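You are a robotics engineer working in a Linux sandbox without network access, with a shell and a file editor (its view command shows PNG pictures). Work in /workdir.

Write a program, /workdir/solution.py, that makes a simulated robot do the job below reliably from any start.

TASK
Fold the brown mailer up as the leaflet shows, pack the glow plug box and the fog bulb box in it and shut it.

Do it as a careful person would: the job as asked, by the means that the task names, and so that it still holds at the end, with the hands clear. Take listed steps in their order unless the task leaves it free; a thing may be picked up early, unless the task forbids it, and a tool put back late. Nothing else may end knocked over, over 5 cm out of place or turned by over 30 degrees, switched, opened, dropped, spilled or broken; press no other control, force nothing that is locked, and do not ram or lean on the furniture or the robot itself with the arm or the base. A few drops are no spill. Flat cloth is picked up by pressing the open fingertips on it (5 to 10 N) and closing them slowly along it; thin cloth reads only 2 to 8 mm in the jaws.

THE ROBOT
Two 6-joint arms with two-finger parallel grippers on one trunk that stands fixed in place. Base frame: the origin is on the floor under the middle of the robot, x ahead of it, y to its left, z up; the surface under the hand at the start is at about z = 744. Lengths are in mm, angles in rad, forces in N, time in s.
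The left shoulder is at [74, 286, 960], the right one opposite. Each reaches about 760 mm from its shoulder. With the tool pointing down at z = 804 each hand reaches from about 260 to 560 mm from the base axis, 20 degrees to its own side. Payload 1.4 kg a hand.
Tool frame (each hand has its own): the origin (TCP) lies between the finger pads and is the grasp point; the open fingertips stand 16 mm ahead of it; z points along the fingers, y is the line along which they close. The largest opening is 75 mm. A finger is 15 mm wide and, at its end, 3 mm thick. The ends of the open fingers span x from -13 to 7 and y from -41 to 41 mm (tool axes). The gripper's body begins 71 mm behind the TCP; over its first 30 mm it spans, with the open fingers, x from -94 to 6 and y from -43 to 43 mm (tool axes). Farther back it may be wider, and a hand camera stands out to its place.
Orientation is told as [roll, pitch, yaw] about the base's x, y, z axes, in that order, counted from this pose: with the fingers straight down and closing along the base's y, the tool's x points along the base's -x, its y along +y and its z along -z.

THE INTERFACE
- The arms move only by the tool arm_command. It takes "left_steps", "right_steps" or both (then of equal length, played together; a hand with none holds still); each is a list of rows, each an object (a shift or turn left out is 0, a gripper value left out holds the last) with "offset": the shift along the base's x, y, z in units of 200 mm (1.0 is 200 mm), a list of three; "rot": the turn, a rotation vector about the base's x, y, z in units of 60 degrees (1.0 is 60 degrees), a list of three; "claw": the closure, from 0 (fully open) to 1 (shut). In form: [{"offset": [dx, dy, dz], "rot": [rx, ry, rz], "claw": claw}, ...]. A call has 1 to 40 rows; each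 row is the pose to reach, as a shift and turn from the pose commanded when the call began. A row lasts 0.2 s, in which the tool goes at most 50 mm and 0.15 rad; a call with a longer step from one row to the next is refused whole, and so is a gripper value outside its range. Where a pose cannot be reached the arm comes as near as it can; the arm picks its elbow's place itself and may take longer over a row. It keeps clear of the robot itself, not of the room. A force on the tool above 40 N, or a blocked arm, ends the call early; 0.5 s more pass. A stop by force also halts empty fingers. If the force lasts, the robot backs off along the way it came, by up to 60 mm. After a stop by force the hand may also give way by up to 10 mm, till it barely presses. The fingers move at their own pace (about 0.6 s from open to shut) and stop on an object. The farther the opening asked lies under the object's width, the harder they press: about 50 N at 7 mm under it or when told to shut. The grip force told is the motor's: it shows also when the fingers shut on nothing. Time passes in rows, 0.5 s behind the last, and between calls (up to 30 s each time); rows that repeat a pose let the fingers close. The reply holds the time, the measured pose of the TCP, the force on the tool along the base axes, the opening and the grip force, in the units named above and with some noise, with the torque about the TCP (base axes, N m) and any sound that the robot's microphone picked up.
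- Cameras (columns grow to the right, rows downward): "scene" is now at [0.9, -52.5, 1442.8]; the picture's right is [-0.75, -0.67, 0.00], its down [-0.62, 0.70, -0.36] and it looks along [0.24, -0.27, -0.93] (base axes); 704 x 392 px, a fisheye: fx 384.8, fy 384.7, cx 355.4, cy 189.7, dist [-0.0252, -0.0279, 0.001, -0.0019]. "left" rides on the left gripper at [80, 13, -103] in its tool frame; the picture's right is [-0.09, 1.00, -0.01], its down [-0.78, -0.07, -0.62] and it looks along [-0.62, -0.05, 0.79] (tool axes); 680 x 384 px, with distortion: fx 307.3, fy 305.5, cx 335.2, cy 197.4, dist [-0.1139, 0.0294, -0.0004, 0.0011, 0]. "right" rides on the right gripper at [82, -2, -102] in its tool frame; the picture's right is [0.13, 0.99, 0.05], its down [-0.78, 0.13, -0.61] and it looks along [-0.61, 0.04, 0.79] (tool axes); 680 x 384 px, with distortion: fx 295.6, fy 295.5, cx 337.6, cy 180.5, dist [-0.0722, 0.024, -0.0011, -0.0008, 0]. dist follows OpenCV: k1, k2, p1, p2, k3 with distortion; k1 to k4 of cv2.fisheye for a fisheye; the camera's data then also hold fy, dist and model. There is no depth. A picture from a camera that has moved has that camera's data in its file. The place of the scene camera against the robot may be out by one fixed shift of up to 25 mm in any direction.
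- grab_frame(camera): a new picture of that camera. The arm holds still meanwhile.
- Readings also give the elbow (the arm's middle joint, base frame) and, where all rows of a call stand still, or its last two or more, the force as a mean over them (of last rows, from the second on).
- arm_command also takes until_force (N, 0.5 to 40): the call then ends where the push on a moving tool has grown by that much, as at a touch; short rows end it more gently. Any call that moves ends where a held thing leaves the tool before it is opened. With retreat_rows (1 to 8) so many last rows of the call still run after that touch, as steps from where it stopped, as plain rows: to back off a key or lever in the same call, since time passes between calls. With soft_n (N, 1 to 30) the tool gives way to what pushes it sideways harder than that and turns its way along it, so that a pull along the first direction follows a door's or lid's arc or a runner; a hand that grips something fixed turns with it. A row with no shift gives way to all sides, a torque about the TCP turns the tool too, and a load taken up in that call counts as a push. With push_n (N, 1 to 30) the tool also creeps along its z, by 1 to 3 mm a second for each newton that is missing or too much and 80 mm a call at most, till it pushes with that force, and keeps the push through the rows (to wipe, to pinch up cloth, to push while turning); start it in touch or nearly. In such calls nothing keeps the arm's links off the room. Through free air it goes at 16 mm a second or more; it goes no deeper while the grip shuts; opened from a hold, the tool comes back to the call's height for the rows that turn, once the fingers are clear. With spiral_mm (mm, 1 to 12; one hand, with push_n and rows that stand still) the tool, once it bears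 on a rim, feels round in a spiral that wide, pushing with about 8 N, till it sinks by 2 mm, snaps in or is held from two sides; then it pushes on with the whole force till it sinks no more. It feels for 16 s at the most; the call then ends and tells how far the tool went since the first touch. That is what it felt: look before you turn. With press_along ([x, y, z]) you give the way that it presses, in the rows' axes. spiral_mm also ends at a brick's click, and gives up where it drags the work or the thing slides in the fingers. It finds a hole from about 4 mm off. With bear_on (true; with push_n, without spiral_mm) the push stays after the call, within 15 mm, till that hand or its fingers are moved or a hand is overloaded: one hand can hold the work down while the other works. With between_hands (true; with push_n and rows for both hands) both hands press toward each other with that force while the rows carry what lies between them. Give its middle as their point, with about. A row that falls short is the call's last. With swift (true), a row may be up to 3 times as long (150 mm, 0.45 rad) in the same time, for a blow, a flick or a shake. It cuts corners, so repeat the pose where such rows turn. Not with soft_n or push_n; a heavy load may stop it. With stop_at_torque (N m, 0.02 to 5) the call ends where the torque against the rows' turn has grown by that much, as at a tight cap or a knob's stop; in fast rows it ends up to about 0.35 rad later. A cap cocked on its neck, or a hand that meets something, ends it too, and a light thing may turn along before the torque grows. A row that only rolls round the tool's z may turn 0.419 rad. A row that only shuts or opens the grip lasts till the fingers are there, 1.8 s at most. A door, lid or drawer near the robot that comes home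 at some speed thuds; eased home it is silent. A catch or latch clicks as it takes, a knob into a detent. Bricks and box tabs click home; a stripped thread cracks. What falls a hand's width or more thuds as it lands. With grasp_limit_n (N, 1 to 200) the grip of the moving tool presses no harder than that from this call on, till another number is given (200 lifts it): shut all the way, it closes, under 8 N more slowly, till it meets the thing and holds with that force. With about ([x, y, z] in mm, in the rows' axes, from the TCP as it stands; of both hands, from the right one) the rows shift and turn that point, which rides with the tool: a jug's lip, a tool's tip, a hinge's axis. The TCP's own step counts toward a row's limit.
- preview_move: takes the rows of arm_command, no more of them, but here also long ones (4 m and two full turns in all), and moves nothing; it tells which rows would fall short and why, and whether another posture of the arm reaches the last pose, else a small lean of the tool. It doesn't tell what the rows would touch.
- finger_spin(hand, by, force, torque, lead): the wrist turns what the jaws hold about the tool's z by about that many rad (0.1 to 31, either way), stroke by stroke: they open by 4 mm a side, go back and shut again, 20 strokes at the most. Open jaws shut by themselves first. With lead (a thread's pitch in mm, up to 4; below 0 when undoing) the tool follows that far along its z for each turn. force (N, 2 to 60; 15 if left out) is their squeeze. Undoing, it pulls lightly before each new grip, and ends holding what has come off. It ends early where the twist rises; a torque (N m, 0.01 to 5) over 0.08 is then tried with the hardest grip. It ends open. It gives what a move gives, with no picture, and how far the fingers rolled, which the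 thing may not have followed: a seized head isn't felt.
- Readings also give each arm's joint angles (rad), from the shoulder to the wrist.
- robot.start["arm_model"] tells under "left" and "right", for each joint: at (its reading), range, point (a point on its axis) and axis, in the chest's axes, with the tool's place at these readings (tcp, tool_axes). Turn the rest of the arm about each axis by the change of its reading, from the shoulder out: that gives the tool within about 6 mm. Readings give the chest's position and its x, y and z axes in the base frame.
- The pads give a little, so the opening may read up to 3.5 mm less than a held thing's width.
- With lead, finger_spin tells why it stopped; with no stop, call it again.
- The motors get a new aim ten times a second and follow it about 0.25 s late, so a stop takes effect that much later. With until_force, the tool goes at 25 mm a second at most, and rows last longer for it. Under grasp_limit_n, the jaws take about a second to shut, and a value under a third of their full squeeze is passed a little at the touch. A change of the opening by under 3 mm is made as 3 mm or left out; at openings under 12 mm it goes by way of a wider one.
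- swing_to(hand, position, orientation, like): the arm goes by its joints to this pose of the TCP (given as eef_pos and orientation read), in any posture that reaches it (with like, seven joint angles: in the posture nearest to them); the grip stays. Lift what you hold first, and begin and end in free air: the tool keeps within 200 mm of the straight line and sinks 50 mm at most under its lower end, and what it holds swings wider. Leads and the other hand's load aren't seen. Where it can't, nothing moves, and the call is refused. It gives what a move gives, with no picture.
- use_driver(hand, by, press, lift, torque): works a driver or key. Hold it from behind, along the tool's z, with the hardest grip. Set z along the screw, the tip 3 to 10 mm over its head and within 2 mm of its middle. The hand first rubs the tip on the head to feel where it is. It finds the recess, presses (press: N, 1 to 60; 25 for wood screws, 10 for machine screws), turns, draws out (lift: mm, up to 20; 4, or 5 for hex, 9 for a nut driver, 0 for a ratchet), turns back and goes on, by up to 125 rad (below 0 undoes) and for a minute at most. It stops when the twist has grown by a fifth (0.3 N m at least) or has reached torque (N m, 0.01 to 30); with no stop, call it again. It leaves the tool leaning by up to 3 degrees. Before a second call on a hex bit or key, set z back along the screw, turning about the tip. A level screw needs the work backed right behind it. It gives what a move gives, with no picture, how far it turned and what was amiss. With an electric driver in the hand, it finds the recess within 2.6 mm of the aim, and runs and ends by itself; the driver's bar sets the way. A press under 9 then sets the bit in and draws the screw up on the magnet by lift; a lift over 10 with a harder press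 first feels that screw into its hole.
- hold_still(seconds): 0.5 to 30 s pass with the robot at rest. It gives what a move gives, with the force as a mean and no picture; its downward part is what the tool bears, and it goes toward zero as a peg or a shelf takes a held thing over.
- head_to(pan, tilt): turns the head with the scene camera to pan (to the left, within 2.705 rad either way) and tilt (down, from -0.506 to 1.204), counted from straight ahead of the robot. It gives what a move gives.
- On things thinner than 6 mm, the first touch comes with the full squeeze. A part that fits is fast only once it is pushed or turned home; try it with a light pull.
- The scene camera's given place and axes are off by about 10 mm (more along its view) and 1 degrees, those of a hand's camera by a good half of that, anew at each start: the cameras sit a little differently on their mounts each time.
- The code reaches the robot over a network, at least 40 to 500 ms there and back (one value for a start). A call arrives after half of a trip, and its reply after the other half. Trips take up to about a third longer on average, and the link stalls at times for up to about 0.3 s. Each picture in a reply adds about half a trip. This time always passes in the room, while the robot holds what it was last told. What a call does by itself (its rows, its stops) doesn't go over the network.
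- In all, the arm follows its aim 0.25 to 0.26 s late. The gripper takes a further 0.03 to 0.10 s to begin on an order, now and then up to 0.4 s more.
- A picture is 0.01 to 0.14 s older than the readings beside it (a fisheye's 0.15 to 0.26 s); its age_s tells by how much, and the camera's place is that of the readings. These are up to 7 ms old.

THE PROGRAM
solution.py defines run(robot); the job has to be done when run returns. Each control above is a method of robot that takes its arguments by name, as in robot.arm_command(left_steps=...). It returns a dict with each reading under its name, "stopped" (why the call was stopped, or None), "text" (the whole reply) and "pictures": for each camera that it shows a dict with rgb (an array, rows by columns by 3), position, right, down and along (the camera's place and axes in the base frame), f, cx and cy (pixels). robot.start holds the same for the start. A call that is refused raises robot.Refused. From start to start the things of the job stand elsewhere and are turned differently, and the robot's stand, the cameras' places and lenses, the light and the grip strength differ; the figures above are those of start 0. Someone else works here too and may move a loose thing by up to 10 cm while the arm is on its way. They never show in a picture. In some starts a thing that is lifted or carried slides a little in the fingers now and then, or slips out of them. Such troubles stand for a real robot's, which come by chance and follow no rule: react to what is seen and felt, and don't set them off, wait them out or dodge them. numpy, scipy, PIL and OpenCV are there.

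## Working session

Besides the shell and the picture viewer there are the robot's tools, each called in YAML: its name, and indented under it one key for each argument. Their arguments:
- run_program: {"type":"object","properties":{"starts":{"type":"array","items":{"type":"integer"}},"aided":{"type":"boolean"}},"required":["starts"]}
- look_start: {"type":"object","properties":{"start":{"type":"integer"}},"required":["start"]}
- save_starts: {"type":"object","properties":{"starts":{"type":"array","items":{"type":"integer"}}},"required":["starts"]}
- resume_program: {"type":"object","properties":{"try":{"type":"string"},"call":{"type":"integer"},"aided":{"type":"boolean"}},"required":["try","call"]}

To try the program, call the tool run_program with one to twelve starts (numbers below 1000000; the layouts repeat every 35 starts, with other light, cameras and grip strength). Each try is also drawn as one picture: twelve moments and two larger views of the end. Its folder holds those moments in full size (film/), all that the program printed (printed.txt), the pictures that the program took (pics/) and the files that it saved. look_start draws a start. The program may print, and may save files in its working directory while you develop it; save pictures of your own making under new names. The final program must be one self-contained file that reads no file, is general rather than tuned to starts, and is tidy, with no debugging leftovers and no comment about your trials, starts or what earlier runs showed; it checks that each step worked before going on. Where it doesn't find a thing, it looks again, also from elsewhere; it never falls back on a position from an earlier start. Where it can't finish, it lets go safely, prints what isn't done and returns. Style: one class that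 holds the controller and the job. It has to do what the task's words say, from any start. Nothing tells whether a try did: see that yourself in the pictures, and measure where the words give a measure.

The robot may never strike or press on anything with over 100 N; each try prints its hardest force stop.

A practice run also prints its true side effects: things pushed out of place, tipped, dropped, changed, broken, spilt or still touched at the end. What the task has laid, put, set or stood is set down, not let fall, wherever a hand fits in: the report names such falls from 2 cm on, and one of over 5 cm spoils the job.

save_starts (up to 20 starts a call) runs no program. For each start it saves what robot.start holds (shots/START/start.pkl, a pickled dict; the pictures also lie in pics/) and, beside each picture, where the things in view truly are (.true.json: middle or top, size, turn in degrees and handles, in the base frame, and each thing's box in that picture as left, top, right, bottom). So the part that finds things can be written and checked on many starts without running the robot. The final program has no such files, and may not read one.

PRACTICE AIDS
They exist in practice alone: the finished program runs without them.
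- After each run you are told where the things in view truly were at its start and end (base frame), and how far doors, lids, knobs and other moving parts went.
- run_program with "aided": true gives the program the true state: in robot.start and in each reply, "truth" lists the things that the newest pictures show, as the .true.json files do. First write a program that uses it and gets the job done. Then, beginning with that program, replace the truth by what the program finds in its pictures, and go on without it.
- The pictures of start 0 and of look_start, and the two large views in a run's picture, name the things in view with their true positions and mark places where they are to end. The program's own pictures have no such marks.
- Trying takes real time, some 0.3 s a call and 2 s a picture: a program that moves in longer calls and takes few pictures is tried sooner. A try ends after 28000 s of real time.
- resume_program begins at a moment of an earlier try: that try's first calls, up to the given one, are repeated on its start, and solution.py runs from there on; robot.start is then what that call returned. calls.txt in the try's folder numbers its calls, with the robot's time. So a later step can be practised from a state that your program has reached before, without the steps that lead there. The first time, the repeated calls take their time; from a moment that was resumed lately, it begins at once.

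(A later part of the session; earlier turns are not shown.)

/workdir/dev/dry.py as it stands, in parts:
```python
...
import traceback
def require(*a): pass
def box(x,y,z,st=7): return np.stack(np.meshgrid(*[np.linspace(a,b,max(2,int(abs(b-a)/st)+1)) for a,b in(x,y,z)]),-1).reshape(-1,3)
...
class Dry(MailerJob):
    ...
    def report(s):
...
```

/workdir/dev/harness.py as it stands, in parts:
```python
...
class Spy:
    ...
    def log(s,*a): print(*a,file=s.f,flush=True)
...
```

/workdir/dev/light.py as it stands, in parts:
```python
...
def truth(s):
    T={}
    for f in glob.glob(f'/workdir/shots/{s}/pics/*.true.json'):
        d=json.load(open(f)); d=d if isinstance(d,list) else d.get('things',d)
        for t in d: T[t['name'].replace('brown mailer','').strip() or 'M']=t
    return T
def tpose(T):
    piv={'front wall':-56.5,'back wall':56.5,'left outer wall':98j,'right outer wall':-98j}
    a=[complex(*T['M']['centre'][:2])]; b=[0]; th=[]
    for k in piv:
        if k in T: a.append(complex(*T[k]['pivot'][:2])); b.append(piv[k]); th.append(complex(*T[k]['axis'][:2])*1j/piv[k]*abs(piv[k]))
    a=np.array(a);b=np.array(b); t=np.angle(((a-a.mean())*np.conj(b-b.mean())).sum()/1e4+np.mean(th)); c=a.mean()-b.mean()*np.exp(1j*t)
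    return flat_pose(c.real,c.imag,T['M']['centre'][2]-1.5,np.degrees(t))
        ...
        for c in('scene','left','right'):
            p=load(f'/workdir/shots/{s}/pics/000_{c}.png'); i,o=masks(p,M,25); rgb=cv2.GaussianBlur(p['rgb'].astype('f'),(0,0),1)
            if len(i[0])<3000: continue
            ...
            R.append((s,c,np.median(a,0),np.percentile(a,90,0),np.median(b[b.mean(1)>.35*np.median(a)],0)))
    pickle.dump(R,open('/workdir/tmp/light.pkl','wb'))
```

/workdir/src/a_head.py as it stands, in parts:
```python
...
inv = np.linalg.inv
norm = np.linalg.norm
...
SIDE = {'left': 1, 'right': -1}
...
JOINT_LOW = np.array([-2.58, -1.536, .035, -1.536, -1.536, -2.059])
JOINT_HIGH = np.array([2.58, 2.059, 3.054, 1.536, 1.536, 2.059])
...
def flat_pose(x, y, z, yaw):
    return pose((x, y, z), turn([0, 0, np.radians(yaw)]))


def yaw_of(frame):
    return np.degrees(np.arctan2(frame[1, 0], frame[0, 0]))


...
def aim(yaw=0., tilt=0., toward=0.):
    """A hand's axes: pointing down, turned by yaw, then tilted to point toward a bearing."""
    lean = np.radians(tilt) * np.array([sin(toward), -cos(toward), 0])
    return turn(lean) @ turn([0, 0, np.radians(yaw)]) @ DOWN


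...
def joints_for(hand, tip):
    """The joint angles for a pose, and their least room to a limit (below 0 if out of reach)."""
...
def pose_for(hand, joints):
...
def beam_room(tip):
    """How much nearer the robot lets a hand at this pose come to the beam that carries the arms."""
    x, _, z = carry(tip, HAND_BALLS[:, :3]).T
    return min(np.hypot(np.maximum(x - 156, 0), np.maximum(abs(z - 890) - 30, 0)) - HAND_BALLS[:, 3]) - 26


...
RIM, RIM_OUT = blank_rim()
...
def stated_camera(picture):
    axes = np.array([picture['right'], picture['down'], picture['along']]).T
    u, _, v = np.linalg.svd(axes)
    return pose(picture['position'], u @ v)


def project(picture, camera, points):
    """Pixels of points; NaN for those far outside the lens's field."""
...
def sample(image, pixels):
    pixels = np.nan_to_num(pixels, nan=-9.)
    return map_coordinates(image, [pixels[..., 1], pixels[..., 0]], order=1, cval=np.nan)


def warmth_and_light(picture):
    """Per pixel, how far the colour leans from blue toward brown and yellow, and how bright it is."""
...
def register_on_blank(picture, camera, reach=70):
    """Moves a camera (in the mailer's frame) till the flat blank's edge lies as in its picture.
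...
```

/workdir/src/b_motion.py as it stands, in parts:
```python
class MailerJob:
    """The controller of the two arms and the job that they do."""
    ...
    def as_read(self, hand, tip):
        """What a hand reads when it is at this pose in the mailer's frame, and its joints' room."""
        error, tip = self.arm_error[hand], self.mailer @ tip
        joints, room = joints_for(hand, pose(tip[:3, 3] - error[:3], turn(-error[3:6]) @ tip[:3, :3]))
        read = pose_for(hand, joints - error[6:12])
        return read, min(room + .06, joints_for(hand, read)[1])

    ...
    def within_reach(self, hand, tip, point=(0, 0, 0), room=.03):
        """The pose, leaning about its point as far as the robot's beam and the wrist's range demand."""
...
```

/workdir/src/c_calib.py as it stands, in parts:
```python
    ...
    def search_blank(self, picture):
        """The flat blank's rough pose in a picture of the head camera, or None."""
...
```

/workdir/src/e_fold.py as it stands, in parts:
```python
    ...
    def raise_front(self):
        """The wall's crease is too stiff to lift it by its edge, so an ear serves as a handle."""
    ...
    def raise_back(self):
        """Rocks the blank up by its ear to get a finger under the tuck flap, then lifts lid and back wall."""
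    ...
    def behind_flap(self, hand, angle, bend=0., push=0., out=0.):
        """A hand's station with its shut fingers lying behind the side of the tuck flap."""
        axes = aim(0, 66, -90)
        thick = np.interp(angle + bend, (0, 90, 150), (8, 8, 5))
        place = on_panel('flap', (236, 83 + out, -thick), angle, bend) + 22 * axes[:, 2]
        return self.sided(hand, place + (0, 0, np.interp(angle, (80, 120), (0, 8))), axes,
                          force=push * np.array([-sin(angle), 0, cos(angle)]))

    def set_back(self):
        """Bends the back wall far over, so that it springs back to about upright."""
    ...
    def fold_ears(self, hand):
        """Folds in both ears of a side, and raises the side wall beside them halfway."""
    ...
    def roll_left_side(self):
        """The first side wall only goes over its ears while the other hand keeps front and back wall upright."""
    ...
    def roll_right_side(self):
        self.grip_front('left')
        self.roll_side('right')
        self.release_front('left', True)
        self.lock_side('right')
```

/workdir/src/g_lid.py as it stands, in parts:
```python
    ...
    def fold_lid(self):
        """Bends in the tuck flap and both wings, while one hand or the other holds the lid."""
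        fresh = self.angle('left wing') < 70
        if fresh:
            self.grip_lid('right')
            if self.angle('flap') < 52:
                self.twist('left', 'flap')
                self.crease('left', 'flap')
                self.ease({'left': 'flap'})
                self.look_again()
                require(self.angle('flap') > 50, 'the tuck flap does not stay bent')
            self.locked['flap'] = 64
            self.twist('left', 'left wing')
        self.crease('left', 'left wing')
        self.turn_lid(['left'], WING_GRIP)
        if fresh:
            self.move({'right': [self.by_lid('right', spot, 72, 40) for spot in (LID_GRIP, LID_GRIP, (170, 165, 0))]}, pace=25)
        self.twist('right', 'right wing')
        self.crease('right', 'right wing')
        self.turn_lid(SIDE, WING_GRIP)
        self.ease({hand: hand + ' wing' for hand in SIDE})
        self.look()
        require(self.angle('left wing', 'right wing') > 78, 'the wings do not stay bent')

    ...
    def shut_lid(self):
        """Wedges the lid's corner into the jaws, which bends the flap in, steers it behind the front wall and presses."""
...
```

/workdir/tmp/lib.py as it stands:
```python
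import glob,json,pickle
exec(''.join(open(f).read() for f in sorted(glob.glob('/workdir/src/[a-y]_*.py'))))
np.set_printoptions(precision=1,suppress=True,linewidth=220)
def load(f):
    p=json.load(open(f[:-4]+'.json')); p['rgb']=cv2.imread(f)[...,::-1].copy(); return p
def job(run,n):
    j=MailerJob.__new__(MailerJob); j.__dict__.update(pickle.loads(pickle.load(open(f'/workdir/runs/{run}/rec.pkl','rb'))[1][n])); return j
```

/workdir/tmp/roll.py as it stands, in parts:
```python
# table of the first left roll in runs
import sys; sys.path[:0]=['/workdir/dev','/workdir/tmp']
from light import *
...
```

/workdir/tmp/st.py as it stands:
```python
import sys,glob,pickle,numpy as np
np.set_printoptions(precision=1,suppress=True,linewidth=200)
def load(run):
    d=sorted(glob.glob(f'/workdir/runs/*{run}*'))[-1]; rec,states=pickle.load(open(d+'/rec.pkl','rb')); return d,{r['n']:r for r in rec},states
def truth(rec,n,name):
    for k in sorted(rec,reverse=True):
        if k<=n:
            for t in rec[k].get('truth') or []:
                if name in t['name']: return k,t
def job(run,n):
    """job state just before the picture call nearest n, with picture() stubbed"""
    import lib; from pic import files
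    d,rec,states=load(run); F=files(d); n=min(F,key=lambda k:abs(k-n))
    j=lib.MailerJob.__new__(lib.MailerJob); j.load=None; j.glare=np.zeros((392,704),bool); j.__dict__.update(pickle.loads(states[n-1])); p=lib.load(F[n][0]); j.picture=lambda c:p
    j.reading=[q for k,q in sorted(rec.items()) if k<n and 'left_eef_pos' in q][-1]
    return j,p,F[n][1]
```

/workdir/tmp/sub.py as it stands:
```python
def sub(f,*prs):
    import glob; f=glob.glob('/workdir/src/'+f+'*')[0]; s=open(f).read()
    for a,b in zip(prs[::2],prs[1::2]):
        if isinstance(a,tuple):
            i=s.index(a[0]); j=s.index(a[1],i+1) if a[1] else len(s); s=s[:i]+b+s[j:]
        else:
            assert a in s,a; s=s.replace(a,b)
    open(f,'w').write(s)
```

View /workdir/tmp/a.png

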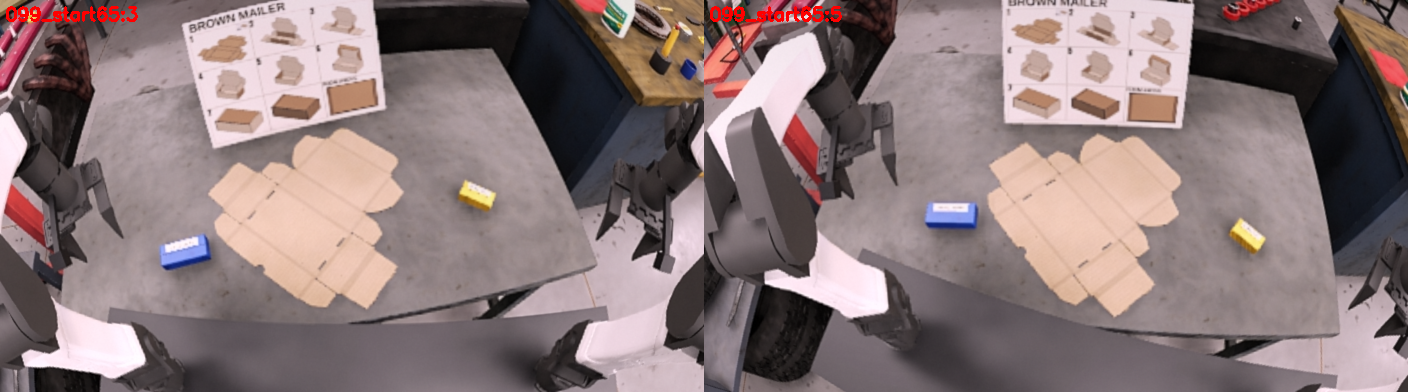

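```bash
cd /workdir && cat > tmp/q.py <<'E'
import sys; sys.path[:0]=['/workdir/dev','/workdir/tmp']
from light import *
import st
R=pickle.load(open('tmp/light.pkl','rb'))
w=lambda c:np.log((c[0]+.5*c[1]+12)/(1.5*c[2]+12))
for c in('scene','left','right'):
    d=sorted((round(float(w(r[2])-w(r[4])),2),r[0],int(r[2][0])) for r in R if r[1]==c); print(c,len(d),d[:7],d[len(d)//2],d[-2:])
j,p,_=st.job('099_start65',3); W,L=warmth_and_light(p)
for n,s in dict(card=np.s_[200:240,260:310],lid=np.s_[150:180,320:360],t1=np.s_[220:280,420:520],t2=np.s_[100:200,130:190],t3=np.s_[270:300,180:250],leaf=np.s_[125:135,235:240]).items(): print(n,p['rgb'][s].mean((0,1)),'%.3f +- %.3f'%(W[s].mean(),W[s].std()))
for d in sorted(glob.glob('runs/0[89][0589]_*')):
    try: j,p,_=st.job(d[5:],3)
    except Exception: continue
    W,L=warmth_and_light(p); m=W[120:320,200:500]; print(d[-7:-5].replace('st','')+d[-2:],'%.2f'%(np.percentile(m,85)-np.percentile(m,35)),end=', ')
E
python3 tmp/q.py; grep -n "warmth" src/*.py | grep -v "a_head.py:2[89]" | cut -c1-170; python3 tmp/lg.py 099_start64 147 175 | grep -v "l(132\|l(-97"
```

```text
scene 102 [(0.11, 10, 209), (0.11, 168, 254), (0.15, 108, 224), (0.16, 3, 224), (0.16, 178, 197), (0.16, 191, 235), (0.17, 126, 254)] (0.23, 14, 254) [(0.3, 165, 192), (0.32, 106, 233)]
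left 98 [(0.14, 132, 253), (0.15, 29, 254), (0.16, 16, 254), (0.16, 108, 250), (0.16, 178, 225), (0.17, 136, 254), (0.18, 115, 201)] (0.24, 142, 229) [(0.35, 137, 251), (0.36, 197, 198)]
right 98 [(0.09, 178, 237), (0.1, 131, 200), (0.12, 108, 195), (0.15, 12, 254), (0.15, 142, 235), (0.16, 3, 209), (0.17, 7, 242)] (0.25, 14, 223) [(0.36, 137, 224), (0.36, 175, 216)]
card [241.1 203.4 186.3] 0.197 +- 0.004
lid [227.6 190.2 170.6] 0.223 +- 0.008
t1 [146.9 132.5 133.3] 0.060 +- 0.008
t2 [167.2 151.6 154.7] 0.044 +- 0.007
t3 [129.2 116.6 117.4] 0.060 +- 0.012
leaf [211.3 183.3 177.4] 0.132 +- 0.057
70 0.21, 72 0.19, 73 0.25, 74 0.19, 76 0.20, 78 0.25, 40 0.20, 42 0.21, 44 0.23, 45 0.23, 47 0.21, 48 0.18, 50 0.18, 51 0.20, 52 0.26, 53 0.24, 40 0.20, 47 0.21, 48 0.18, 51 0.20, 54 0.17, 55 0.21, 56 0.23, 58 0.16, 59 0.22, 60 0.25, 60 0.41, 40 0.20, 42 0.21, 44 0.23, 48 0.18, 61 0.18, 63 0.22, 64 0.23, 65 0.15, 66 0.24, 68 0.19, src/a_head.py:301:    warmth, light = warmth_and_light(picture)
src/a_head.py:303:    values = np.array([[sample(image, pixels) for image in (warmth, light)] for pixels in (inside, outside)])
src/a_head.py:314:    coarse = np.where(hidden, np.nan, 20. * (warmth > (card[0] + table[0]) / 2) * (light > .5 * card[1]))
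src/a_track.py:4:    warmth, light = warmth_and_light(picture)
src/a_track.py:6:    warmth = warmth - np.percentile(warmth[middle], 35)
src/a_track.py:7:    warm = warmth[middle] > .15
src/a_track.py:8:    level, usual = (np.percentile([*image[middle][warm], least], 35) for image, least in ((warmth, .3), (light, 100)))
src/a_track.py:9:    return np.float32(np.clip(2 * warmth / level - .5, 0, 1)), np.float32(np.clip(.5 + .7 * np.log((light + 5) / usual), 0, 1))
src/c_calib.py:19:        warmth, light = (self.top_view(picture, image, cell, height) for image in warmth_and_light(picture))
src/c_calib.py:21:        warmth = warmth - np.nanpercentile(warmth[middle], 35)
src/c_calib.py:22:        card = np.float32((warmth > .15) & (warmth < .8) & (light > np.nanpercentile(light[middle], 45)))
src/c_calib.py:164:        warmth, light = (self.top_view(picture, image, cell, self.mailer[2, 3]) for image in warmth_and_light(picture))
src/c_calib.py:166:        things = cv2.dilate(np.uint8(abs(warmth - np.nanmedian(sample(warmth, around))) > .2), np.ones((13, 13)))
152 look (422 4|-1) u0.00 back:26
SETBACK the back wall does not stay upright
154 l(-200 392 222) w75
155 r(-184 -407 222) w75
156 look (422 4|-1) u0.00
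157 l(-1 80 30) r(-1 -140 30)
158 l(-99 78 -2)e(27 -8 8)F(4 -1 8) r(-95 -156 -2)e(33 11 8)F(4 1 9) M(-43 -1 2|0/0) B=27
159 l(-102 81 -2)e(27 -10 8)F(4 1 8) r(-101 -158 -2)e(33 13 7)F(4 0 10) M(-47 -2 2|0/0)
160 l(-75 70 117) r(-68 -145 115)
161 l(-45 290 150) r(-45 -290 150) M(-1 3 2|-2/0)
162 look (371 -3|-2) u0.00
163 l(-1 140 28) r(19 -80 28) M(3 6 2|0/0)
164 l(64 147 -2)e(-12 -0 5)F(-5 1 6) r(96 -70 -3)e(-16 -4 8)F(-1 -1 8) M(48 10 2|1/0)
165 l(57 146 -2)e(-6 -1 5)F(0 0 11) r(94 -69 -3)e(-15 -3 7)F(1 2 11)
166 l(52 147 -2)e(-1 -2 5)F(3 -1 10) r(92 -69 -3)e(-14 -3 7)F(2 0 11)
167 l(51 145 113) r(78 -72 114)
168 l(-75 290 150) r(-75 -290 150) M(14 6 2|-1/0)
169 look (416 0|-2) u0.00
170 r(-6 -146 27) M(2 6 2|1/0)
171 r(-19 -184 -24)e(10 33 24)F(0 -2 26)
172 look (416 -0|-2) u0.00
173 l(139 71 43) B=21 llw=-2
```

```bash
cd /workdir && sed -n '/^138 /,/^141 /p;/^172 /,/^175 /p' runs/099_start64/log.txt | cut -c1-200; for s in 42 48 61 63 66 68 44; do grep -A3 "r(-19 -18[0-9] -2" runs/099_start$s/log.txt | sed -n 3,4p | cut -c1-120; done; ls runs/099_start64/pics | sed -n '30,50p' | tr '\n' ' '; ls runs/099_start64/film; python3 dev/dry.py 422 0 "{'front':30,'back':34,'right front ear':50}" "s.withdraw('left','right'); s.set_back()" | head -8
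```

```text
138 look (422 3|-1) u0.00
139 l(138 72 51) e(0.1 0.5 2.5) F(-3 -0 2) w0 M(3 6 2|1/0) B=24 rfe=52
140 l(-97 64 99) e(-1.0 0.2 2.3) F(-2 0 2) w0 M(3 6 2|1/0) B=24 F=33 rfe=52
141 l(132 63 158) e(-0.0 -0.6 -1.0) F(-4 -0 0) w0 M(3 6 2|1/0) B=24 F=33 rfe=52
172 look (416 -0|-2) u0.00
173 l(139 71 43) e(-1.1 -0.6 2.5) F(-4 0 3) w0 M(3 6 2|1/0) B=21 llw=-2 rfe=52
174 l(-97 64 99) e(-2.2 -1.2 1.7) F(1 1 1) w0 M(3 6 2|1/0) B=24 F=33 rfe=52
175 l(132 63 158) e(-0.9 0.4 1.2) F(-1 -1 1) w0 M(3 6 2|1/0) B=24 F=33 rfe=52
162 l(140 72 55) e(-0.6 0.0 -2.6) F(5 0 -1) w0 M(-4 6 8|0/4) B=42 llw=5 rfe=52 row=4
163 l(-97 64 99) e(2.4 -2.0 4.6) F(-1 0 2) w0 M(-4 6 2|1/0) F=32 L=15 rbe=-4 rfe=52 T=2
022_left.png 023_right.json 023_right.png 026_left.json 026_left.png 027_right.json 027_right.png 029_left.json 029_left.png 030_right.json 030_right.png 033_scene.json 033_scene.png 035_scene.json 035_scene.png 036_scene.json 036_scene.png 037_scene.json 037_scene.png 039_left.json 039_left.png 00_0s.png
01_51s.png
02_100s.png
03_133s.png
04_205s.png
05_283s.png
06_353s.png
07_454s.png
08_524s.png
09_567s.png
10_619s.png
11_695s.png
X 422.0
 3 set_back l.cam~table -10@18/19
 4 set_back l.cam~table -11@0/31; l.finger~left wing 4@4/31; l room 4@8/31
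 14 set_back l room 4@0/5
FF 14 set_back l room 4@0/5
```

```bash
cd /workdir && sed -n '/^def joints_for/,/^def with_lead/p' src/a_head.py; cat src/d_slide.py
```

```text
def joints_for(hand, tip):
    """The joint angles for a pose, and their least room to a limit (below 0 if out of reach)."""
    axes = tip[:3, :3]
    wrist = tip[:3, 3] - axes @ WRIST_TO_TIP - [60, 300 * SIDE[hand], 960]
    bearing = np.arctan2(wrist[1], wrist[0])
    pitch, sway, roll = Rotation.from_matrix(turn([0, 0, -bearing]) @ axes @ DOWN).as_euler('YXZ')
    out = np.hypot(wrist[0], wrist[1]) - 20 + WRIST_DROP * np.sin(pitch)
    up = wrist[2] + WRIST_DROP * np.cos(pitch)
    stretch = (out ** 2 + up ** 2 - UPPER_ARM ** 2 - FOREARM ** 2) / (2 * UPPER_ARM * FOREARM)
    bend = np.arccos(np.clip(stretch, -1, 1))
    shoulder = np.arctan2(out, up) - np.arctan2(FOREARM * np.sin(bend), UPPER_ARM + FOREARM * np.cos(bend))
    elbow = bend + FOREARM_BEND
    joints = np.array([bearing, shoulder, elbow, pitch + np.pi - shoulder - elbow, sway, roll])
    room = min((joints - JOINT_LOW).min(), (JOINT_HIGH - joints).min(), bend - .15 - max(stretch - 1, 0))
    return joints, room


def pose_for(hand, joints):
    bearing, shoulder, elbow, wrist, sway, roll = joints
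    pitch, forearm = shoulder + elbow + wrist - np.pi, shoulder + elbow - FOREARM_BEND
    out = 20 + UPPER_ARM * np.sin(shoulder) + FOREARM * np.sin(forearm) - WRIST_DROP * np.sin(pitch)
    up = UPPER_ARM * np.cos(shoulder) + FOREARM * np.cos(forearm) - WRIST_DROP * np.cos(pitch)
    axes = turn([0, 0, bearing]) @ Rotation.from_euler('YXZ', [pitch, sway, roll]).as_matrix() @ DOWN
    place = (60 + out * np.cos(bearing), 300 * SIDE[hand] + out * np.sin(bearing), 960 + up)
    return pose(place, axes, -WRIST_TO_TIP)


def row_lengths(hand, track):
    """The steps between rows of joint angles, as shares of what a row may do."""
    tools = [pose_for(hand, row[:6]) @ pose((0, 0, -TIP_AHEAD)) for row in track]
    steps = np.array([to_vector(inv(a) @ b) for a, b in zip(tools, tools[1:])])
    return np.maximum(norm(steps[:, :3], axis=1) / 48, norm(steps[:, 3:], axis=1) / .148)


def with_lead(hand, track):
    # -------------------------------------------------------------------------------- making room
    def drag(self, ways, yaws, press, over):
        """Presses shut fingers on a thing and takes it along, each hand through places in the room.

        The fingertips trail, so that friction eases them instead of wedging them, and their lag is made up at the end."""
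        def at(hand, step, height=0., down=0., along=0.):
            heading = ways[hand][-1] - ways[hand][0]
            axes = pitched(aim(yaws[step], -12, np.degrees(np.arctan2(heading[1], heading[0]))), 10)
            tip = self.in_room(ways[hand][step] + (0, 0, height), axes)
            force = along * heading / (norm(heading) + 3) - (0, 0, down)
            return self.station(hand, tip[:3, 3], tip[:3, :3], force=force @ self.mailer[:3, :3])

        done = (self.move({hand: [at(hand, 0, height) for height in (over, 25)] for hand in ways})
                and self.move({hand: [at(hand, 0, 5), at(hand, 0, 0, press)]
                               + [at(hand, step, 0, press, .6 * press) for step in range(len(yaws))] for hand in ways}, pace=16))
        for _ in range(2):
            lags = {hand: (carry(inv(self.mailer), way[-1]) - self.where(hand)[:3, 3]) * (1, 1, 0) for hand, way in ways.items()}
            done = (done and max(map(norm, lags.values())) > 5
                    and self.move({hand: [pose(lag) @ self.goal(hand)] for hand, lag in lags.items()}, pace=10))
        self.move({hand: [pose((0, 0, rise)) @ self.where(hand) for rise in (0, 20, over)] for hand in ways}, pace=25)

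    def on_table(self, places):
        """How far places lie behind the table's near edge."""
        return places[..., 0] - np.polyval(self.edge, places[..., 1])

    def leaflet_room(self, mailer):
        """How far the mailer at a pose stays from the leaflet, which leans back."""
        poses = panel_poses(self.folds)
        corners = carry(mailer, np.vstack([carry(poses[name], np.c_[panel[3], 0 * panel[3][:, 0]]) for name, panel in PANELS.items()]))
        gaps = self.leaflet - corners[:, None, :2] + np.outer(corners[:, 2] - mailer[2, 3], (.2, 0))[:, None]
        return np.maximum(gaps[..., 0], abs(gaps[..., 1]) - 5).min()

    def workplace(self, best, yaw):
        """The pose ahead of the robot, near a distance, where the mailer is on the table and clear of the leaflet."""
        def merit(mailer):
            borne = self.on_table(carry(mailer, [(-45, 70, 0), (-45, -70, 0)] + [(-85, -160, 0)] * bool(yaw))).min()
            return min(borne, self.leaflet_room(mailer), 25) - .2 * abs(mailer[0, 3] - best)

        return max((flat_pose(x, 0, self.mailer[2, 3], yaw) for x in range(best - 20, 430, 5)), key=merit)

    def slide_toward(self, target, most_turn):
        """One stroke that takes the mailer toward a pose, with the hands on the spots where they reach best."""
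        start, flat = self.mailer, self.angle('back') < 10
        twist = np.clip(yaw_of(inv(start) @ target), -most_turn, most_turn)
        ways = [[pose((1 - share) * carry(start, HUB) + share * (carry(target, HUB) - (nearer, 0, 0)),
                      turn([0, 0, np.radians(yaw_of(start) + share * angle)]), HUB) for share in np.linspace(0, 1, 7)]
                for angle, nearer in ((twist, 0), (twist, 15), (twist, 30), (0, 30))]
        way = max(ways, key=lambda way: min(12, *map(self.leaflet_room, way[1:])))
        spots = np.array([(x, y, CARD) for x in range(-20 if self.folds else -80, 241, 20) for y in range(-180, 181, 20)
                          if abs(x) <= 20 or flat and abs(y) <= 60])
        places = np.array([carry(frame, spots) for frame in way])
        unfit = (norm(places[..., :2] - (400, 0), axis=2) + abs(places[..., 0] - 400)
                 + 10 * np.maximum(0, np.maximum(25 - self.on_table(places), 315 - places[..., 0]))).max(0)
        crowded = 10 * np.maximum(0, 215 - (places[:, :, None, 1] - places[:, None, :, 1]).min(0))
        chosen = divmod((unfit + unfit[:, None] + crowded).argmin(), len(spots))
        strokes = norm(places[-1] - places[0], axis=1)[:, None] + .1
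        places[-1] += (places[-1] - places[-2]) * 6 / strokes * np.interp(strokes, (0, 7, 50), (0, 8, 26))     # fingers slip
        self.drag({hand: places[:, spot] for hand, spot in zip(SIDE, chosen)},
                  np.linspace(-.5, .5, len(way)) * yaw_of(inv(start) @ way[-1]), 6, 110 if self.folds else 50)
        self.mailer = way[-1]

    def lies_at(self, target, slack=1.):
        return norm((self.mailer - target)[:2, 3] / (14, 20)) < slack and abs(yaw_of(inv(self.mailer) @ target)) < 5 * slack

    def is_parked(self, hand, kind):
        box, size = self.boxes[kind]
        return (min(carry(box, BOX_CORNERS * size)[:, 1] * SIDE[hand]) > WORK_WIDTH
                and self.handier_end(hand, kind)[1] > .04)

    def draw_box_near(self, hand, kind):
        """Drags a box that the hand can't get astride of a little way."""
        box, size = self.boxes[kind]
        top = carry(box, (0, 0, size[2]))
        way = (max(380, np.polyval(self.edge, 350 * SIDE[hand]) + 80), 350 * SIDE[hand], top[2]) - top
        yaw = np.copysign(90, top[1] - 300 * SIDE[hand])
        self.drag({hand: top + np.outer((-3, 40, 85), way / norm(way))}, [yaw] * 3, 3, 60)

    def parking_spot(self, hand):
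        y = (WORK_WIDTH + 45) * SIDE[hand]
        return flat_pose(max(360, np.polyval(self.edge, y) + 85), y, self.mailer[2, 3], 0)

    def set_aside(self, hand, kind):
        """Sets a held box down on its hand's side of the table."""
        for height, pace in ((22, 25), (5, 8)):
            self.move({hand: [self.by_box(hand, self.parking_spot(hand), BOX_PITCH[kind], height=height)]}, pace=pace)
        self.move({hand: [(pose((0, 0, rise)) @ self.where(hand), OPEN) for rise in (0, 0, 0, 0, 60)]}, pace=25, grasp_limit_n=200)

    def park_box(self, hand, kind):
        """Gets a box on its way to the side, and tells whether there was room for that."""
        if np.any(np.all(abs(carry(inv(self.parking_spot(hand)) @ self.mailer, RIM)[:, :2]) < (65, 45), 1)):
            return False
        if self.take_box(hand, kind):
            self.set_aside(hand, kind)
        self.park(hand)
        return True

    def make_room(self):
        """Sets the boxes aside and lays the blank askew ahead of the robot, as front and back wall are best raised."""
        target = self.workplace(365, 32)
        for _ in range(16):
            self.park()
            self.look()
            for kind in BOX_HUE:
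                self.search_box(kind)
            self.packers = dict(zip(sorted(self.boxes, key=lambda kind: -self.boxes[kind][0][1, 3]), SIDE))
            astray = [(hand, kind) for kind, hand in self.packers.items() if not self.is_parked(hand, kind)]
            if not astray and self.lies_at(target):
                return
            if not any(self.park_box(*both) for both in astray):
                self.slide_toward(target, 0 if astray else 60)
        raise Failure('there is no room to fold the mailer')

    def arrange(self):
        """Looks at the mailer and brings it to where it is best worked on, by the means that its state allows."""
        for _ in range(8):
            self.look()
            target = self.workplace(365, 32) if self.angle('back') < 22 else self.workplace(425, 0)
            tray = self.angle('back') > 70 or 'left back ear' in self.folds
            if self.lies_at(target, 2 if tray else 1.2) or self.angle('lid') > 20:
                return
            if tray:
                hand = 'left' if self.mailer[1, 3] > 0 else 'right'
                self.grip_front(hand)
                self.release_front(hand, bool(self.locked))
            else:
                self.slide_toward(target, 60)
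                self.withdraw(*SIDE)
        raise Failure('the mailer does not stay in its place')
```

```bash
cd /workdir && cat > dev/reach.py <<'E'
# reach.py X,.. : rows of all folding steps that are out of reach or lean much
import sys; sys.path[:0]=['/workdir/dev']
from dry import *
import dry
class R(Dry):
    def track(s,h,path):
        t=MailerJob.track(s,h,path); fr=[f for f in traceback.extract_stack() if f.name not in('track','move','<dictcomp>','shift')][-1]
        d=[norm((pose_for(h,q[:6])-s.mailer@p)[:3,3]) for q,(p,_) in zip(t,path)]; r=[min((q[:6]-JOINT_LOW).min(),(JOINT_HIGH-q[:6]).min()) for q in t]
        if max(d)>3 or min(r)<0: print('  ',fr.name,h,'off %.0f @%d/%d room %.2f'%(max(d),np.argmax(d),len(d),min(r)))
        return t
    def look(s,*a,**k):
        if s.opening['right']==0 and 'right back ear' in s.folds: s.folds['back']=91
for X in map(float,sys.argv[1].split(',')):
    print('X',X); s=R(X-62,32,{}); s.locked={}; s.raise_front(); s.raise_back(); s.mailer=flat_pose(X,0,748,0); s.folds['back']=30; s.set_back()
    if len(sys.argv)>2: s.calls=[c for c in s.calls if c[0]=='set_back'][:3]; s.report(); continue
    for h in SIDE: s.fold_ears(h)
    s.roll_left_side(); s.roll_right_side(); s.fold_lid(); s.folds['left wing']=s.folds['right wing']=100; s.shut_lid()
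E
sed -i 's/^import dry$/import dry; dry.FF=len(sys.argv)<3/' dev/reach.py; python3 dev/reach.py 405,445
```

```text
X 405.0Traceback (most recent call last):
  File "/workdir/dev/reach.py", line 17, in <module>
    s.roll_left_side(); s.roll_right_side(); s.fold_lid(); s.folds['left wing']=s.folds['right wing']=100; s.shut_lid()
    ~~~~~~~~~~~~~~~~^^
  File "<string>", line 1330, in roll_left_side
dry.Failure: the back wall does not come upright
```

```bash
cd /workdir && sed -i "s/if s.opening\['right'\]==0 and 'right back ear' in s.folds:/if 'flap' in k and 'lid' in k:/" dev/reach.py; python3 dev/reach.py 422,445; python3 dev/dry.py 405,422 0 "{'front':30,'back':34}" "np.set_printoptions(precision=2,suppress=True)
for a in (22,30,40,50,60)*(1-FF):
  t=s.behind_flap('left',a)[0]; print(a,t[:3,3],t[:3,2],*joints_for('left',s.mailer@t))"
```

```text
X 422.0
X 445.0
X 405.0
22 [225.15  62.84  56.52] [ 0.14 -0.97 -0.19] [-0.1   1.55  0.51  0.17 -1.26  0.46] 0.12456874016152783
30 [215.3   62.86  79.12] [ 0.12 -0.96 -0.24] [-0.1   1.49  0.48  0.42 -1.24  0.4 ] 0.09194409738331735
40 [198.66  62.88 105.07] [ 0.09 -0.95 -0.29] [-0.11  1.42  0.48  0.66 -1.21  0.35] 0.08809727586188881
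50 [177.67  62.9  127.56] [ 0.05 -0.94 -0.35] [-0.12  1.37  0.44  0.91 -1.18  0.32] 0.050950515752462816
60 [152.98  62.9  145.99] [ 0.   -0.91 -0.41] [-0.13  1.29  0.49  1.07 -1.13  0.31] 0.10332744433591076
X 422.0
22 [225.29  62.78  57.25] [ 0.17 -0.98 -0.09] [-0.09  1.62  0.5  -0.2  -1.29  0.6 ] 0.10708304778739966
30 [215.39  62.83  79.76] [ 0.15 -0.97 -0.17] [-0.1   1.53  0.48  0.18 -1.27  0.47] 0.08526463947302401
40 [198.71  62.86 105.7 ] [ 0.12 -0.96 -0.24] [-0.1   1.44  0.48  0.47 -1.24  0.4 ] 0.08959714503614255
50 [177.7   62.88 128.27] [ 0.08 -0.95 -0.3 ] [-0.11  1.37  0.48  0.73 -1.21  0.35] 0.08939778089190642
60 [152.98  62.9  146.65] [ 0.04 -0.93 -0.36] [-0.12  1.33  0.45  0.98 -1.17  0.32] 0.056490733600594645
```

```bash
cd /workdir && cat > tmp/q.py <<'E'
import sys; sys.path[:0]=['/workdir/dev','/workdir/tmp']
from lib import *
import st
np.set_printoptions(precision=2)
j,p,_=st.job('099_start64',138); print(j.arm_error['left'][6:12])
t=j.behind_flap('left',22)[0]; print(t[:3,3],t[:3,2],*joints_for('left',j.mailer@t))
w=j.within_reach('left',t); print(w[:3,3],w[:3,2]); r=j.as_read('left',w); print((inv(j.mailer)@r[0])[:3,3],r[1],beam_room(r[0]))
E
python3 tmp/q.py; grep -n -A10 "^def beam_room" src/a_head.py; for s in 40 48 61 63 66 68 44; do grep -m1 -B1 "l(-9[67] 6[345] 99)" runs/099_start$s/log.txt | head -1| cut -c1-120; done
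```

```text
[-0.01  0.01 -0.   -0.03  0.03  0.01]
[137.56  71.27  56.82] [ 0.   -0.91 -0.41] [-0.11  1.61  0.24  1.08 -1.14  0.23] -0.14999997892657574
[137.56  71.27  56.82] [ 0.03 -0.92 -0.38]
[143.72  77.78  61.23] 0.06989327951840979 269.75899053140967
192:def beam_room(tip):
193-    """How much nearer the robot lets a hand at this pose come to the beam that carries the arms."""
194-    x, _, z = carry(tip, HAND_BALLS[:, :3]).T
195-    return min(np.hypot(np.maximum(x - 156, 0), np.maximum(abs(z - 890) - 30, 0)) - HAND_BALLS[:, 3]) - 26
196-
197-
198-def whole_panels():
199-    """name -> (parent, point on the hinge, axis that folds it up, outline running clockwise)"""
200-    panels = {}
201-    for name, (parent, hinge, half) in HALF_PANELS.items():
202-        left = np.array(half, float)
212 l(228 63 48) e(-6.7 -2.3 -2.1) F(-2 1 1) w0 M(2 5 1|-0/0) B=32 F=34 rfe=52
128 l(228 63 48) e(-3.0 7.7 21.2) F(7 9 15) w0 M(-5 5 2|1/0) B=30 F=32 rfe=52
140 l(221 64 54) e(-0.6 0.4 2.2) F(-5 -1 1) w0 M(10 -6 -0|-2/0) B=31 F=33 rfe=52
151 l(225 63 58) e(-2.8 0.6 1.1) F(-4 0 2) w0 M(2 8 2|1/0) B=31 F=32 rfe=52
161 l(226 63 55) e(-2.0 0.1 3.0) F(-5 1 2) w0 M(0 -1 3|0/0) B=31 F=32 rfe=52
162 l(140 72 55) e(-0.6 0.0 -2.6) F(5 0 -1) w0 M(-4 6 8|0/4) B=42 llw=5 rfe=52 row=4
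118 l(143 72 57) e(0.6 0.3 0.3) F(2 0 -0) w0 M(-6 7 12|0/5) B=43 llw=4 rfe=52 row=4 rwt=2
```

```bash
cd /workdir && python3 dev/dry.py 425,445 0 "{'front':30,'back':34}" "
for a in (18,25,35,50,60,70,80)*(1-FF):
  o=[]
  for sw in (0,10,20,30,40,50):
    ax=aim(sw,66,sw-90); t=pose(on_panel('flap',(236,83,-8),a,0)+22*ax[:,2],ax); o.append('%5.2f'%joints_for('left',s.mailer@t)[1])
  print(a,*o)"
```

```text
X 425.0
18 -0.91 -0.49 -0.18  0.52  0.79  0.72
25 -0.84 -0.43  0.12  0.61  0.84  0.72
35 -0.71 -0.31  0.40  0.72  0.83  0.72
50 -0.47  0.20  0.58  0.73  0.83  0.71
60 -0.29  0.47  0.59  0.73  0.82  0.70
70  0.21  0.48  0.59  0.74  0.82  0.70
80  0.41  0.48  0.60  0.75  0.81  0.69
X 445.0
18 -1.09 -0.66 -0.34  0.22  0.60  0.72
25 -1.02 -0.60 -0.27  0.37  0.69  0.72
35 -0.89 -0.47 -0.15  0.57  0.83  0.72
50 -0.65 -0.24  0.51  0.72  0.83  0.71
60 -0.45  0.26  0.58  0.73  0.83  0.71
70 -0.24  0.47  0.59  0.73  0.82  0.70
80  0.36  0.48  0.59  0.74  0.81  0.70
```

```bash
cd /workdir/tmp && cat > ed.py <<'E'
from sub import sub
sub('e_',"""        axes = aim(0, 66, -90)
""","""        yaw = np.interp(angle, (20, 80), (33, 0))     # a flap that lies low is far away
        axes = aim(yaw, 66, yaw - 90)
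""")
sub('b_',"""                return leaning
        return tip
""","""                if tilt > 14: log('LEAN', hand, tilt, place.round())  # DEV
                return leaning
        log('UNREACHABLE', hand, place.round())  # DEV
        return tip
""","""        self.clicks = 0
""","""        self.contrast = {}                    # how much warmer than the table card looks to each camera
        self.clicks = 0
""")
sub('a_h',"card[0] - .12","card[0] - .06")
sub('a_t','''def card_and_shade(picture):
    """Per pixel of the head camera, how''','''def blank_contrast(picture, camera):
    """How much warmer than the table the flat blank looks to a camera (in the mailer's frame)."""
    warmth = warmth_and_light(picture)[0]
    card, table = (np.nanmedian(sample(warmth, project(picture, camera, RIM + way * RIM_OUT))) for way in (-15, 15))
    return card - table


def card_and_shade(picture, contrast):
    """Per pixel, how''',"warmth[middle] > .15","warmth[middle] > min(.65 * contrast, .15)")
sub('c_',"""        card = np.float32((warmth > .15) & (warmth < .8) & (light > np.nanpercentile(light[middle], 45)))
        card, best = np.pad(card, half), (.6, None)
        for yaw in range(0, 360, 3):
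""","""        likely, best = (warmth < .8) & (light > np.nanpercentile(light[middle], 45)), (.6, None)
        for card, yaw in product([np.pad(np.float32(likely & (warmth > least)), half) for least in (.06, .13)], range(0, 360, 3)):
""","""            brightest = np.float32""","""            self.contrast[hand] = np.median([blank_contrast(picture, camera) for picture, (camera, _) in zip(pictures, fits)])
            brightest = np.float32""","""        card = card_and_shade(picture)[0]
""","""        self.contrast['scene'] = blank_contrast(picture, camera)
        card = card_and_shade(picture, self.contrast['scene'])[0]
""","card, shade = card_and_shade(picture)","card, shade = card_and_shade(picture, self.contrast[by])")
E
python3 ed.py; cd ..; cat tmp/lib.py; sed -i 's/^def require(\*a): pass/def require(*a): pass\nlog=print/' dev/dry.py; python3 dev/reach.py 405,445 r | grep -v "^LEAN"; python3 dev/reach.py 405,445 | cut -c1-60 | awk '{k=$1" "$2; if(k!=p||$3>m+6){print; m=$3}; p=k}'
```

```text
import glob,json,pickle
exec(''.join(open(f).read() for f in sorted(glob.glob('/workdir/src/[a-y]_*.py'))))
np.set_printoptions(precision=1,suppress=True,linewidth=220)
def load(f):
    p=json.load(open(f[:-4]+'.json')); p['rgb']=cv2.imread(f)[...,::-1].copy(); return p
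def job(run,n):
    j=MailerJob.__new__(MailerJob); j.__dict__.update(pickle.loads(pickle.load(open(f'/workdir/runs/{run}/rec.pkl','rb'))[1][n])); return j
X 405.0
 0 set_back l.body~left wing 9@16/17
 1 set_back l.finger~left wing 1@2/28; l.body~left wing 7@0/28
X 445.0
 0 set_back l.body~left wing 9@17/18
 1 set_back l.finger~left wing 2@2/28; l.body~left wing 7@0/28
X 405.0
X 445.0
```

```bash
cd /workdir && sed -i 's/(20, 80), (33, 0))/(20, 80), (31, 0))/; s/start = self.angle(.back.) - 12/start = self.angle('"'back'"') - 10/' src/e_fold.py; echo "log=print" >> tmp/lib.py; sed -i "s/j.load=None;/j.load=None; j.contrast=dict(scene=.25,left=.25,right=.25);/" tmp/st.py; cat > tmp/q.py <<'E'
import sys,time; sys.path[:0]=['/workdir/dev','/workdir/tmp']
from light import *
import st
o=[]
for d in sorted(glob.glob('runs/09[59]_*')+glob.glob('runs/080*')):
    j,p,_=st.job(d[5:],3); j.scene_camera=stated_camera(p); t=time.process_time(); f=j.search_blank(p); t=time.process_time()-t
    _,rec,S=st.load(d[5:]); M=tpose({t['name'].replace('brown mailer','').strip() or 'M':t for t in rec[3]['truth']})
    c,n=register_on_blank(p,inv(f)@j.scene_camera,25); e=inv(M)@f
    o.append('%s %.0f/%.0f n%d c%.2f'%(d[-2:],norm(e[:2,3]),yaw_of(e),n,blank_contrast(p,c)))
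print(*o,t,sep='; '); o=[]
for s,c in ((178,'right'),(131,'right'),(108,'right'),(12,'right'),(132,'left'),(29,'left'),(16,'left'),(10,'scene'),(168,'scene'),(108,'scene')):
    M=tpose(truth(s)); p=load(f'shots/{s}/pics/000_{c}.png'); cam,n=register_on_blank(p,inv(M)@stated_camera(p)); px=project(p,cam,RIM)
    o.append('%d %s n%d of %d, moved %.0f c%.2f'%(s,c,n,((px>0)&(px<(680,384))).all(1).sum(),norm((M@cam-stated_camera(p))[:3,3]),blank_contrast(p,cam)))
print(*o,sep='; ')
E
python3 tmp/q.py
```

```text
70 37/-2 n346 c0.21; 72 11/1 n346 c0.19; 73 3/2 n346 c0.25; 74 6/2 n346 c0.22; 76 10/-0 n345 c0.20; 78 8/-1 n344 c0.25; 40 23/1 n335 c0.20; 47 19/0 n338 c0.21; 48 18/1 n344 c0.19; 51 11/2 n344 c0.21; 54 14/2 n342 c0.18; 55 2/0 n346 c0.21; 56 9/-1 n334 c0.22; 58 14/-1 n344 c0.19; 59 28/-2 n343 c0.21; 60 13/-1 n340 c0.26; 40 23/1 n335 c0.20; 42 15/-1 n344 c0.21; 44 37/0 n346 c0.23; 48 11/1 n342 c0.19; 61 7/1 n345 c0.18; 63 9/-1 n344 c0.22; 64 15/0 n345 c0.23; 65 18/-0 n344 c0.16; 66 34/1 n345 c0.24; 68 16/-1 n345 c0.19; 0.3425143560000006
178 right n175 of 221, moved 25 c0.16; 131 right n167 of 201, moved 7 c0.24; 108 right n161 of 216, moved 21 c0.14; 12 right n157 of 157, moved 10 c0.16; 132 left n209 of 218, moved 16 c0.21; 29 left n125 of 125, moved 6 c0.21; 16 left n287 of 346, moved 10 c0.22; 10 scene n202 of 218, moved 13 c0.23; 168 scene n261 of 240, moved 19 c0.22; 108 scene n253 of 346, moved 22 c0.18
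```

```bash
cd /workdir && sed -i 's/self.contrast\[hand\] = np.median/self.contrast[hand] = np.nanmedian/' src/c_calib.py; cat src/f_pack.py; n=$(grep -B1 -m1 SETBACK runs/099_start48/log.txt | head -1 | cut -d' ' -f1); python3 tmp/lg.py 099_start48 $((n-8)) $((n+3)); n=$(grep -B1 -m1 SETBACK runs/099_start61/log.txt | head -1 | cut -d' ' -f1); python3 tmp/lg.py 099_start61 $((n-16)) $((n+18))
```

```text
    # -------------------------------------------------------------------------------------- boxes
    def find_box(self, kind, camera='scene'):
        """Looks for a box on its broad or narrow face, notes its pose and size, and tells whether it showed whole."""
        picture, eye, level, fits = self.picture(camera), self.eye(camera), self.mailer[2, 3], []
        for patch in colour_patches(picture, BOX_HUE[kind]):
            x, y, _ = on_level(picture, eye, (patch.min(0) + patch.max(0)) / 2, level + 14)
            if not (120 < x < 800 and abs(y) < 750):
                continue
            unseen = 22 * self.is_inside((x, y, level))     # behind the front wall
            for (order, odds), yaw in product((([0, 1, 2], 1), ([0, 2, 1], 2)), (0, 60, 120)):
                size = BOX_SIZE[kind][order]
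                box, scaled, miss = fit_box(picture, eye, patch, flat_pose(x, y, level + unseen, yaw), size - (0, 0, .85 * unseen),
                                            (30, 30, .3, .003, .003, 1, .06))
                if abs(scaled[0] / size[0] - 1) < .17 and odds * miss < (2.4 if camera == 'scene' else 4):
                    fits.append((odds * miss, pose((0, 0, -unseen)) @ box, size * scaled[0] / size[0]))
        if fits:
            self.boxes[kind] = min(fits, key=lambda fit: fit[0])[1:]
        self.fits = fits  # DEV
        return bool(fits)

    def search_box(self, kind):
        """Finds a box with the head camera or, where the robot hides it from that, with the hands' cameras."""
        if self.find_box(kind):
            return
        for x, y, yaw in ((300, 290, 80), (320, 260, -60), (420, 300, 10)):
            self.move({hand: [self.in_room((x, y * sign, self.mailer[2, 3] + 180), aim(yaw * sign))] for hand, sign in SIDE.items()}, rest=1)
            if any(self.find_box(kind, camera) for camera in (*SIDE, 'scene')):
                return
        raise Failure(f'the {kind} is nowhere to be seen')

    def by_box(self, hand, box, pitch, opening=0., height=7., along=3.):
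        """A hand's station astride a box with this pose in the room."""
        box = inv(self.mailer) @ box
        return self.station(hand, carry(box, (along, 0, height)), box[:3, :3] @ aim(0, pitch, 0), opening)

    def handier_end(self, hand, kind, like=None):
        """A box's pose, turned end for end if that suits the hand or is more like a given one, and the joints' room."""
        ends = [self.boxes[kind][0] @ flat_pose(0, 0, 0, yaw) for yaw in (0, 180)]
        ends = [end for end in ends if like is None or abs(yaw_of(inv(like) @ end)) <= 90]
        rooms = [min(self.as_read(hand, inv(self.mailer) @ tip)[1], beam_room(tip) / 200)
                 for tip in (end @ pose((3, 0, 10), aim(0, BOX_PITCH[kind], 0)) for end in ends)]
        return ends[np.argmax(rooms)], max(rooms)

    def is_inside(self, place):
        """Whether a place in the room is between the finished walls."""
        return bool(self.locked) and np.all(abs(carry(inv(self.mailer), place)[:2]) < (50, 88))

    def is_packed(self, kind):
        return self.is_inside(self.boxes[kind][0][:3, 3])

    def take_box(self, hand, kind):
        """Has a close look at a box, and picks it up gently or else draws it nearer. Tells whether it is in the jaws."""
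        (box, room), pitch, inside = self.handier_end(hand, kind), BOX_PITCH[kind], self.is_packed(kind)
        for _ in range(0 if inside else 3):
            self.move({hand: [self.by_box(hand, box, 0, OPEN, 80, -25)]}, rest=1)
            if not self.find_box(kind, hand):
                return False
            expected, (box, room) = box, self.handier_end(hand, kind, box)
            if norm((box - expected)[:3, 3]) < 20:
                break
        if room < .015:
            self.park(hand)
            if not inside and self.handier_end(hand, kind)[1] < .1:
                self.draw_box_near(hand, kind)
            return False
        opening, above = (self.boxes[kind][1][1] + 14, 95) if inside else (OPEN, 55)
        self.move({hand: [self.by_box(hand, box, pitch, opening, height) for height in (above, 7)]}, pace=20)
        self.move({hand: [self.by_box(hand, box, pitch)]}, rest=2, grasp_limit_n=BOX_GRIP)
        self.move({hand: [self.by_box(hand, box, pitch, height=22)]}, pace=15)
        require(self.width(hand) > 20, f'the {hand} hand has missed the {kind}')
        self.load = hand, self.width(hand)
        return True

    def box_in_hand(self, hand, kind):
        """The held box's pose in the hand's frame, as the hand's camera sees it."""
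        pitch = BOX_PITCH[kind]
        guess = inv(pose((3, 0, 7 + 8 * sin(pitch)), aim(0, pitch, 0), (-1.5, 0, 0)))
        picture, eye = self.picture(hand), inv(self.mailer @ self.where(hand)) @ self.eye(hand)
        fits = [fit_box(picture, eye, patch, guess, self.boxes[kind][1], (10, 1, 3, .02, .1, .02, .005))
                for patch in colour_patches(picture, BOX_HUE[kind])]
        log('in hand',[(to_vector(inv(guess)@f[0])*[1,1,1,57,57,57],round(f[2],1)) for f in fits if f[2]<9])  # DEV
        return min([(guess, None, 6)] + fits, key=lambda fit: fit[2])[0]

    def put_in(self, hand, kind, yaw, *places):
        """Sets the held box down on the mailer's floor, slides it to a last place and lets go."""
        axes = pitched(aim(yaw, BOX_PITCH[kind], yaw), 4 * abs(sin(yaw)))
        self.move({hand: [pose((0, 0, 70)) @ self.goal(hand), self.sided(hand, (-20, 230, 90), aim(0, BOX_PITCH[kind], 0))]})
        foot = self.box_in_hand(hand, kind)[:3, 3]
        self.look()

        def over(place, height):
            return pose((*place, CARD + height), axes, foot)

        self.move({hand: [over((-25, 190 * SIDE[hand]), 78), over(places[0], 72)]})
        self.move({hand: [over(places[0], height) for height in (35, 8, 3)] + [over(places[-1], height) for height in (3, -2)]}, pace=10)
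        require(carry(self.where(hand), foot)[2] < 16, f'the {kind} does not go down to the floor')
        self.move({hand: [(self.where(hand), self.width(hand) + 7)]}, rest=1)
        self.move({hand: [pose(by) @ self.goal(hand) for by in ((0, 0, 30), (0, 0, 75))]}, pace=15, grasp_limit_n=200)
        self.withdraw(hand)

    def pack(self, kind):
        """The fog bulb box goes along a side wall, the glow plug box across the rest of the floor."""
        hand, side = self.packers[kind], SIDE[self.packers[GLOW]]
        for _ in range(3):
            self.park()
            self.search_box(kind)
            if self.take_box(hand, kind):
                break
        else:
            raise Failure(f'the {hand} hand does not get at the {kind}')
        self.boxes[kind][1][1] = self.width(hand) + 1
        width = self.boxes[FOG][1][1]
        if kind == FOG:
            self.put_in(hand, kind, 0, (4, -side * (64 - width / 2)))
        else:
            self.put_in(hand, kind, -90 * side, (-3, side * (26 + width) / 2), (3, side * width / 2))
        self.look()
        require(not self.find_box(kind) or self.is_packed(kind), f'the {kind} lies outside the mailer')
        self.boxes[FOG][1][1] = width

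280 l(-127 299 180) w75 r(-138 -280 180) w75 M(-5 4 2|1/0) F=90 lbe=90 liw=91 lwt=89 L=-15 rfe=90 riw=89 row=90 rwt=90
282 l(-0 566 80) w75 B=90
284 l(0 597 9) w75
285 l(0 597 9) w42
286 l(0 597 24) w42
287 l(-21 230 92)e(17 264 1) w10 !!  row 6 (left hand): the held thing left the tool
SETBACK a box has slipped out of the jaws
289 l(-195 411 223) w75
290 r(-210 -389 223) w75
351 l(-40 166 153) M(10 -8 -0|-1/0) lbe=90 liw=92 llw=84 low=90 lwt=87 L=-2 rbe=90 rfe=90 riw=90 rlw=96 row=90 rwt=89
352 look (441 -1|-1) u0.00 lw:86
353 r(-25 -59 128) B=91 F=90 T=69
354 r(-30 -69 128) rlw=85
355 r(-40 -166 153)
356 look (441 -1|-1) u0.00 rw:89
357 l(57 1 193) w43
358 l(32 10 144)e(2 -6 6) w28 B=89 L=-7 T=132
359 l(-38 5 65) w31 M(12 -8 -0|-2/0) L=-5
360 l(-59 8 66) w62 M(-5 -3 -0|1/0)
361 l(-54 1 78) w62 T=76
362 l(-116 289 150) w62
363 l(-218 397 219) w74 r(-204 -403 219) w75
364 look (427 4|1) u0.00 lid:-3
365 l(-0 171 141) w74 M(9 -8 -0|-1/0)
366 look (427 1|2) u0.06 ERR flap:14 lid:-8
367 l(-185 404 219) w74 r(-208 -395 219) w75 M(9 -6 -0|-2/0)
SETBACK the lid does not stay shut
369 l(-185 404 219) w74
370 r(-208 -395 219) w75
371 look (427 4|1) u0.00 lid:-2
372 l(61 1 193) w44 M(9 -8 -0|-1/0)
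373 l(34 10 145)e(3 -6 5) w29 L=5 T=121
374 l(-37 5 65)e(6 -4 7) w30 M(12 -10 -0|-0/0) B=91 llw=88 L=73 rlw=88 T=131
375 l(-59 9 66)e(9 -5 5) w62 M(9 -9 -0|-0/0) T=101
376 l(-54 1 78) w62 L=91 T=88
377 l(-91 288 150) w62
378 l(-189 400 219) w72 r(-205 -400 219) w75
379 look (425 2|2) u0.00 lid:92
380 l(-0 171 141) w72 M(11 -8 -0|-1/0)
381 look (425 1|2) u0.00
382 l(-183 405 219) w72 r(-207 -395 219) w75 M(11 -6 -0|-1/0)
t= 990.1
```

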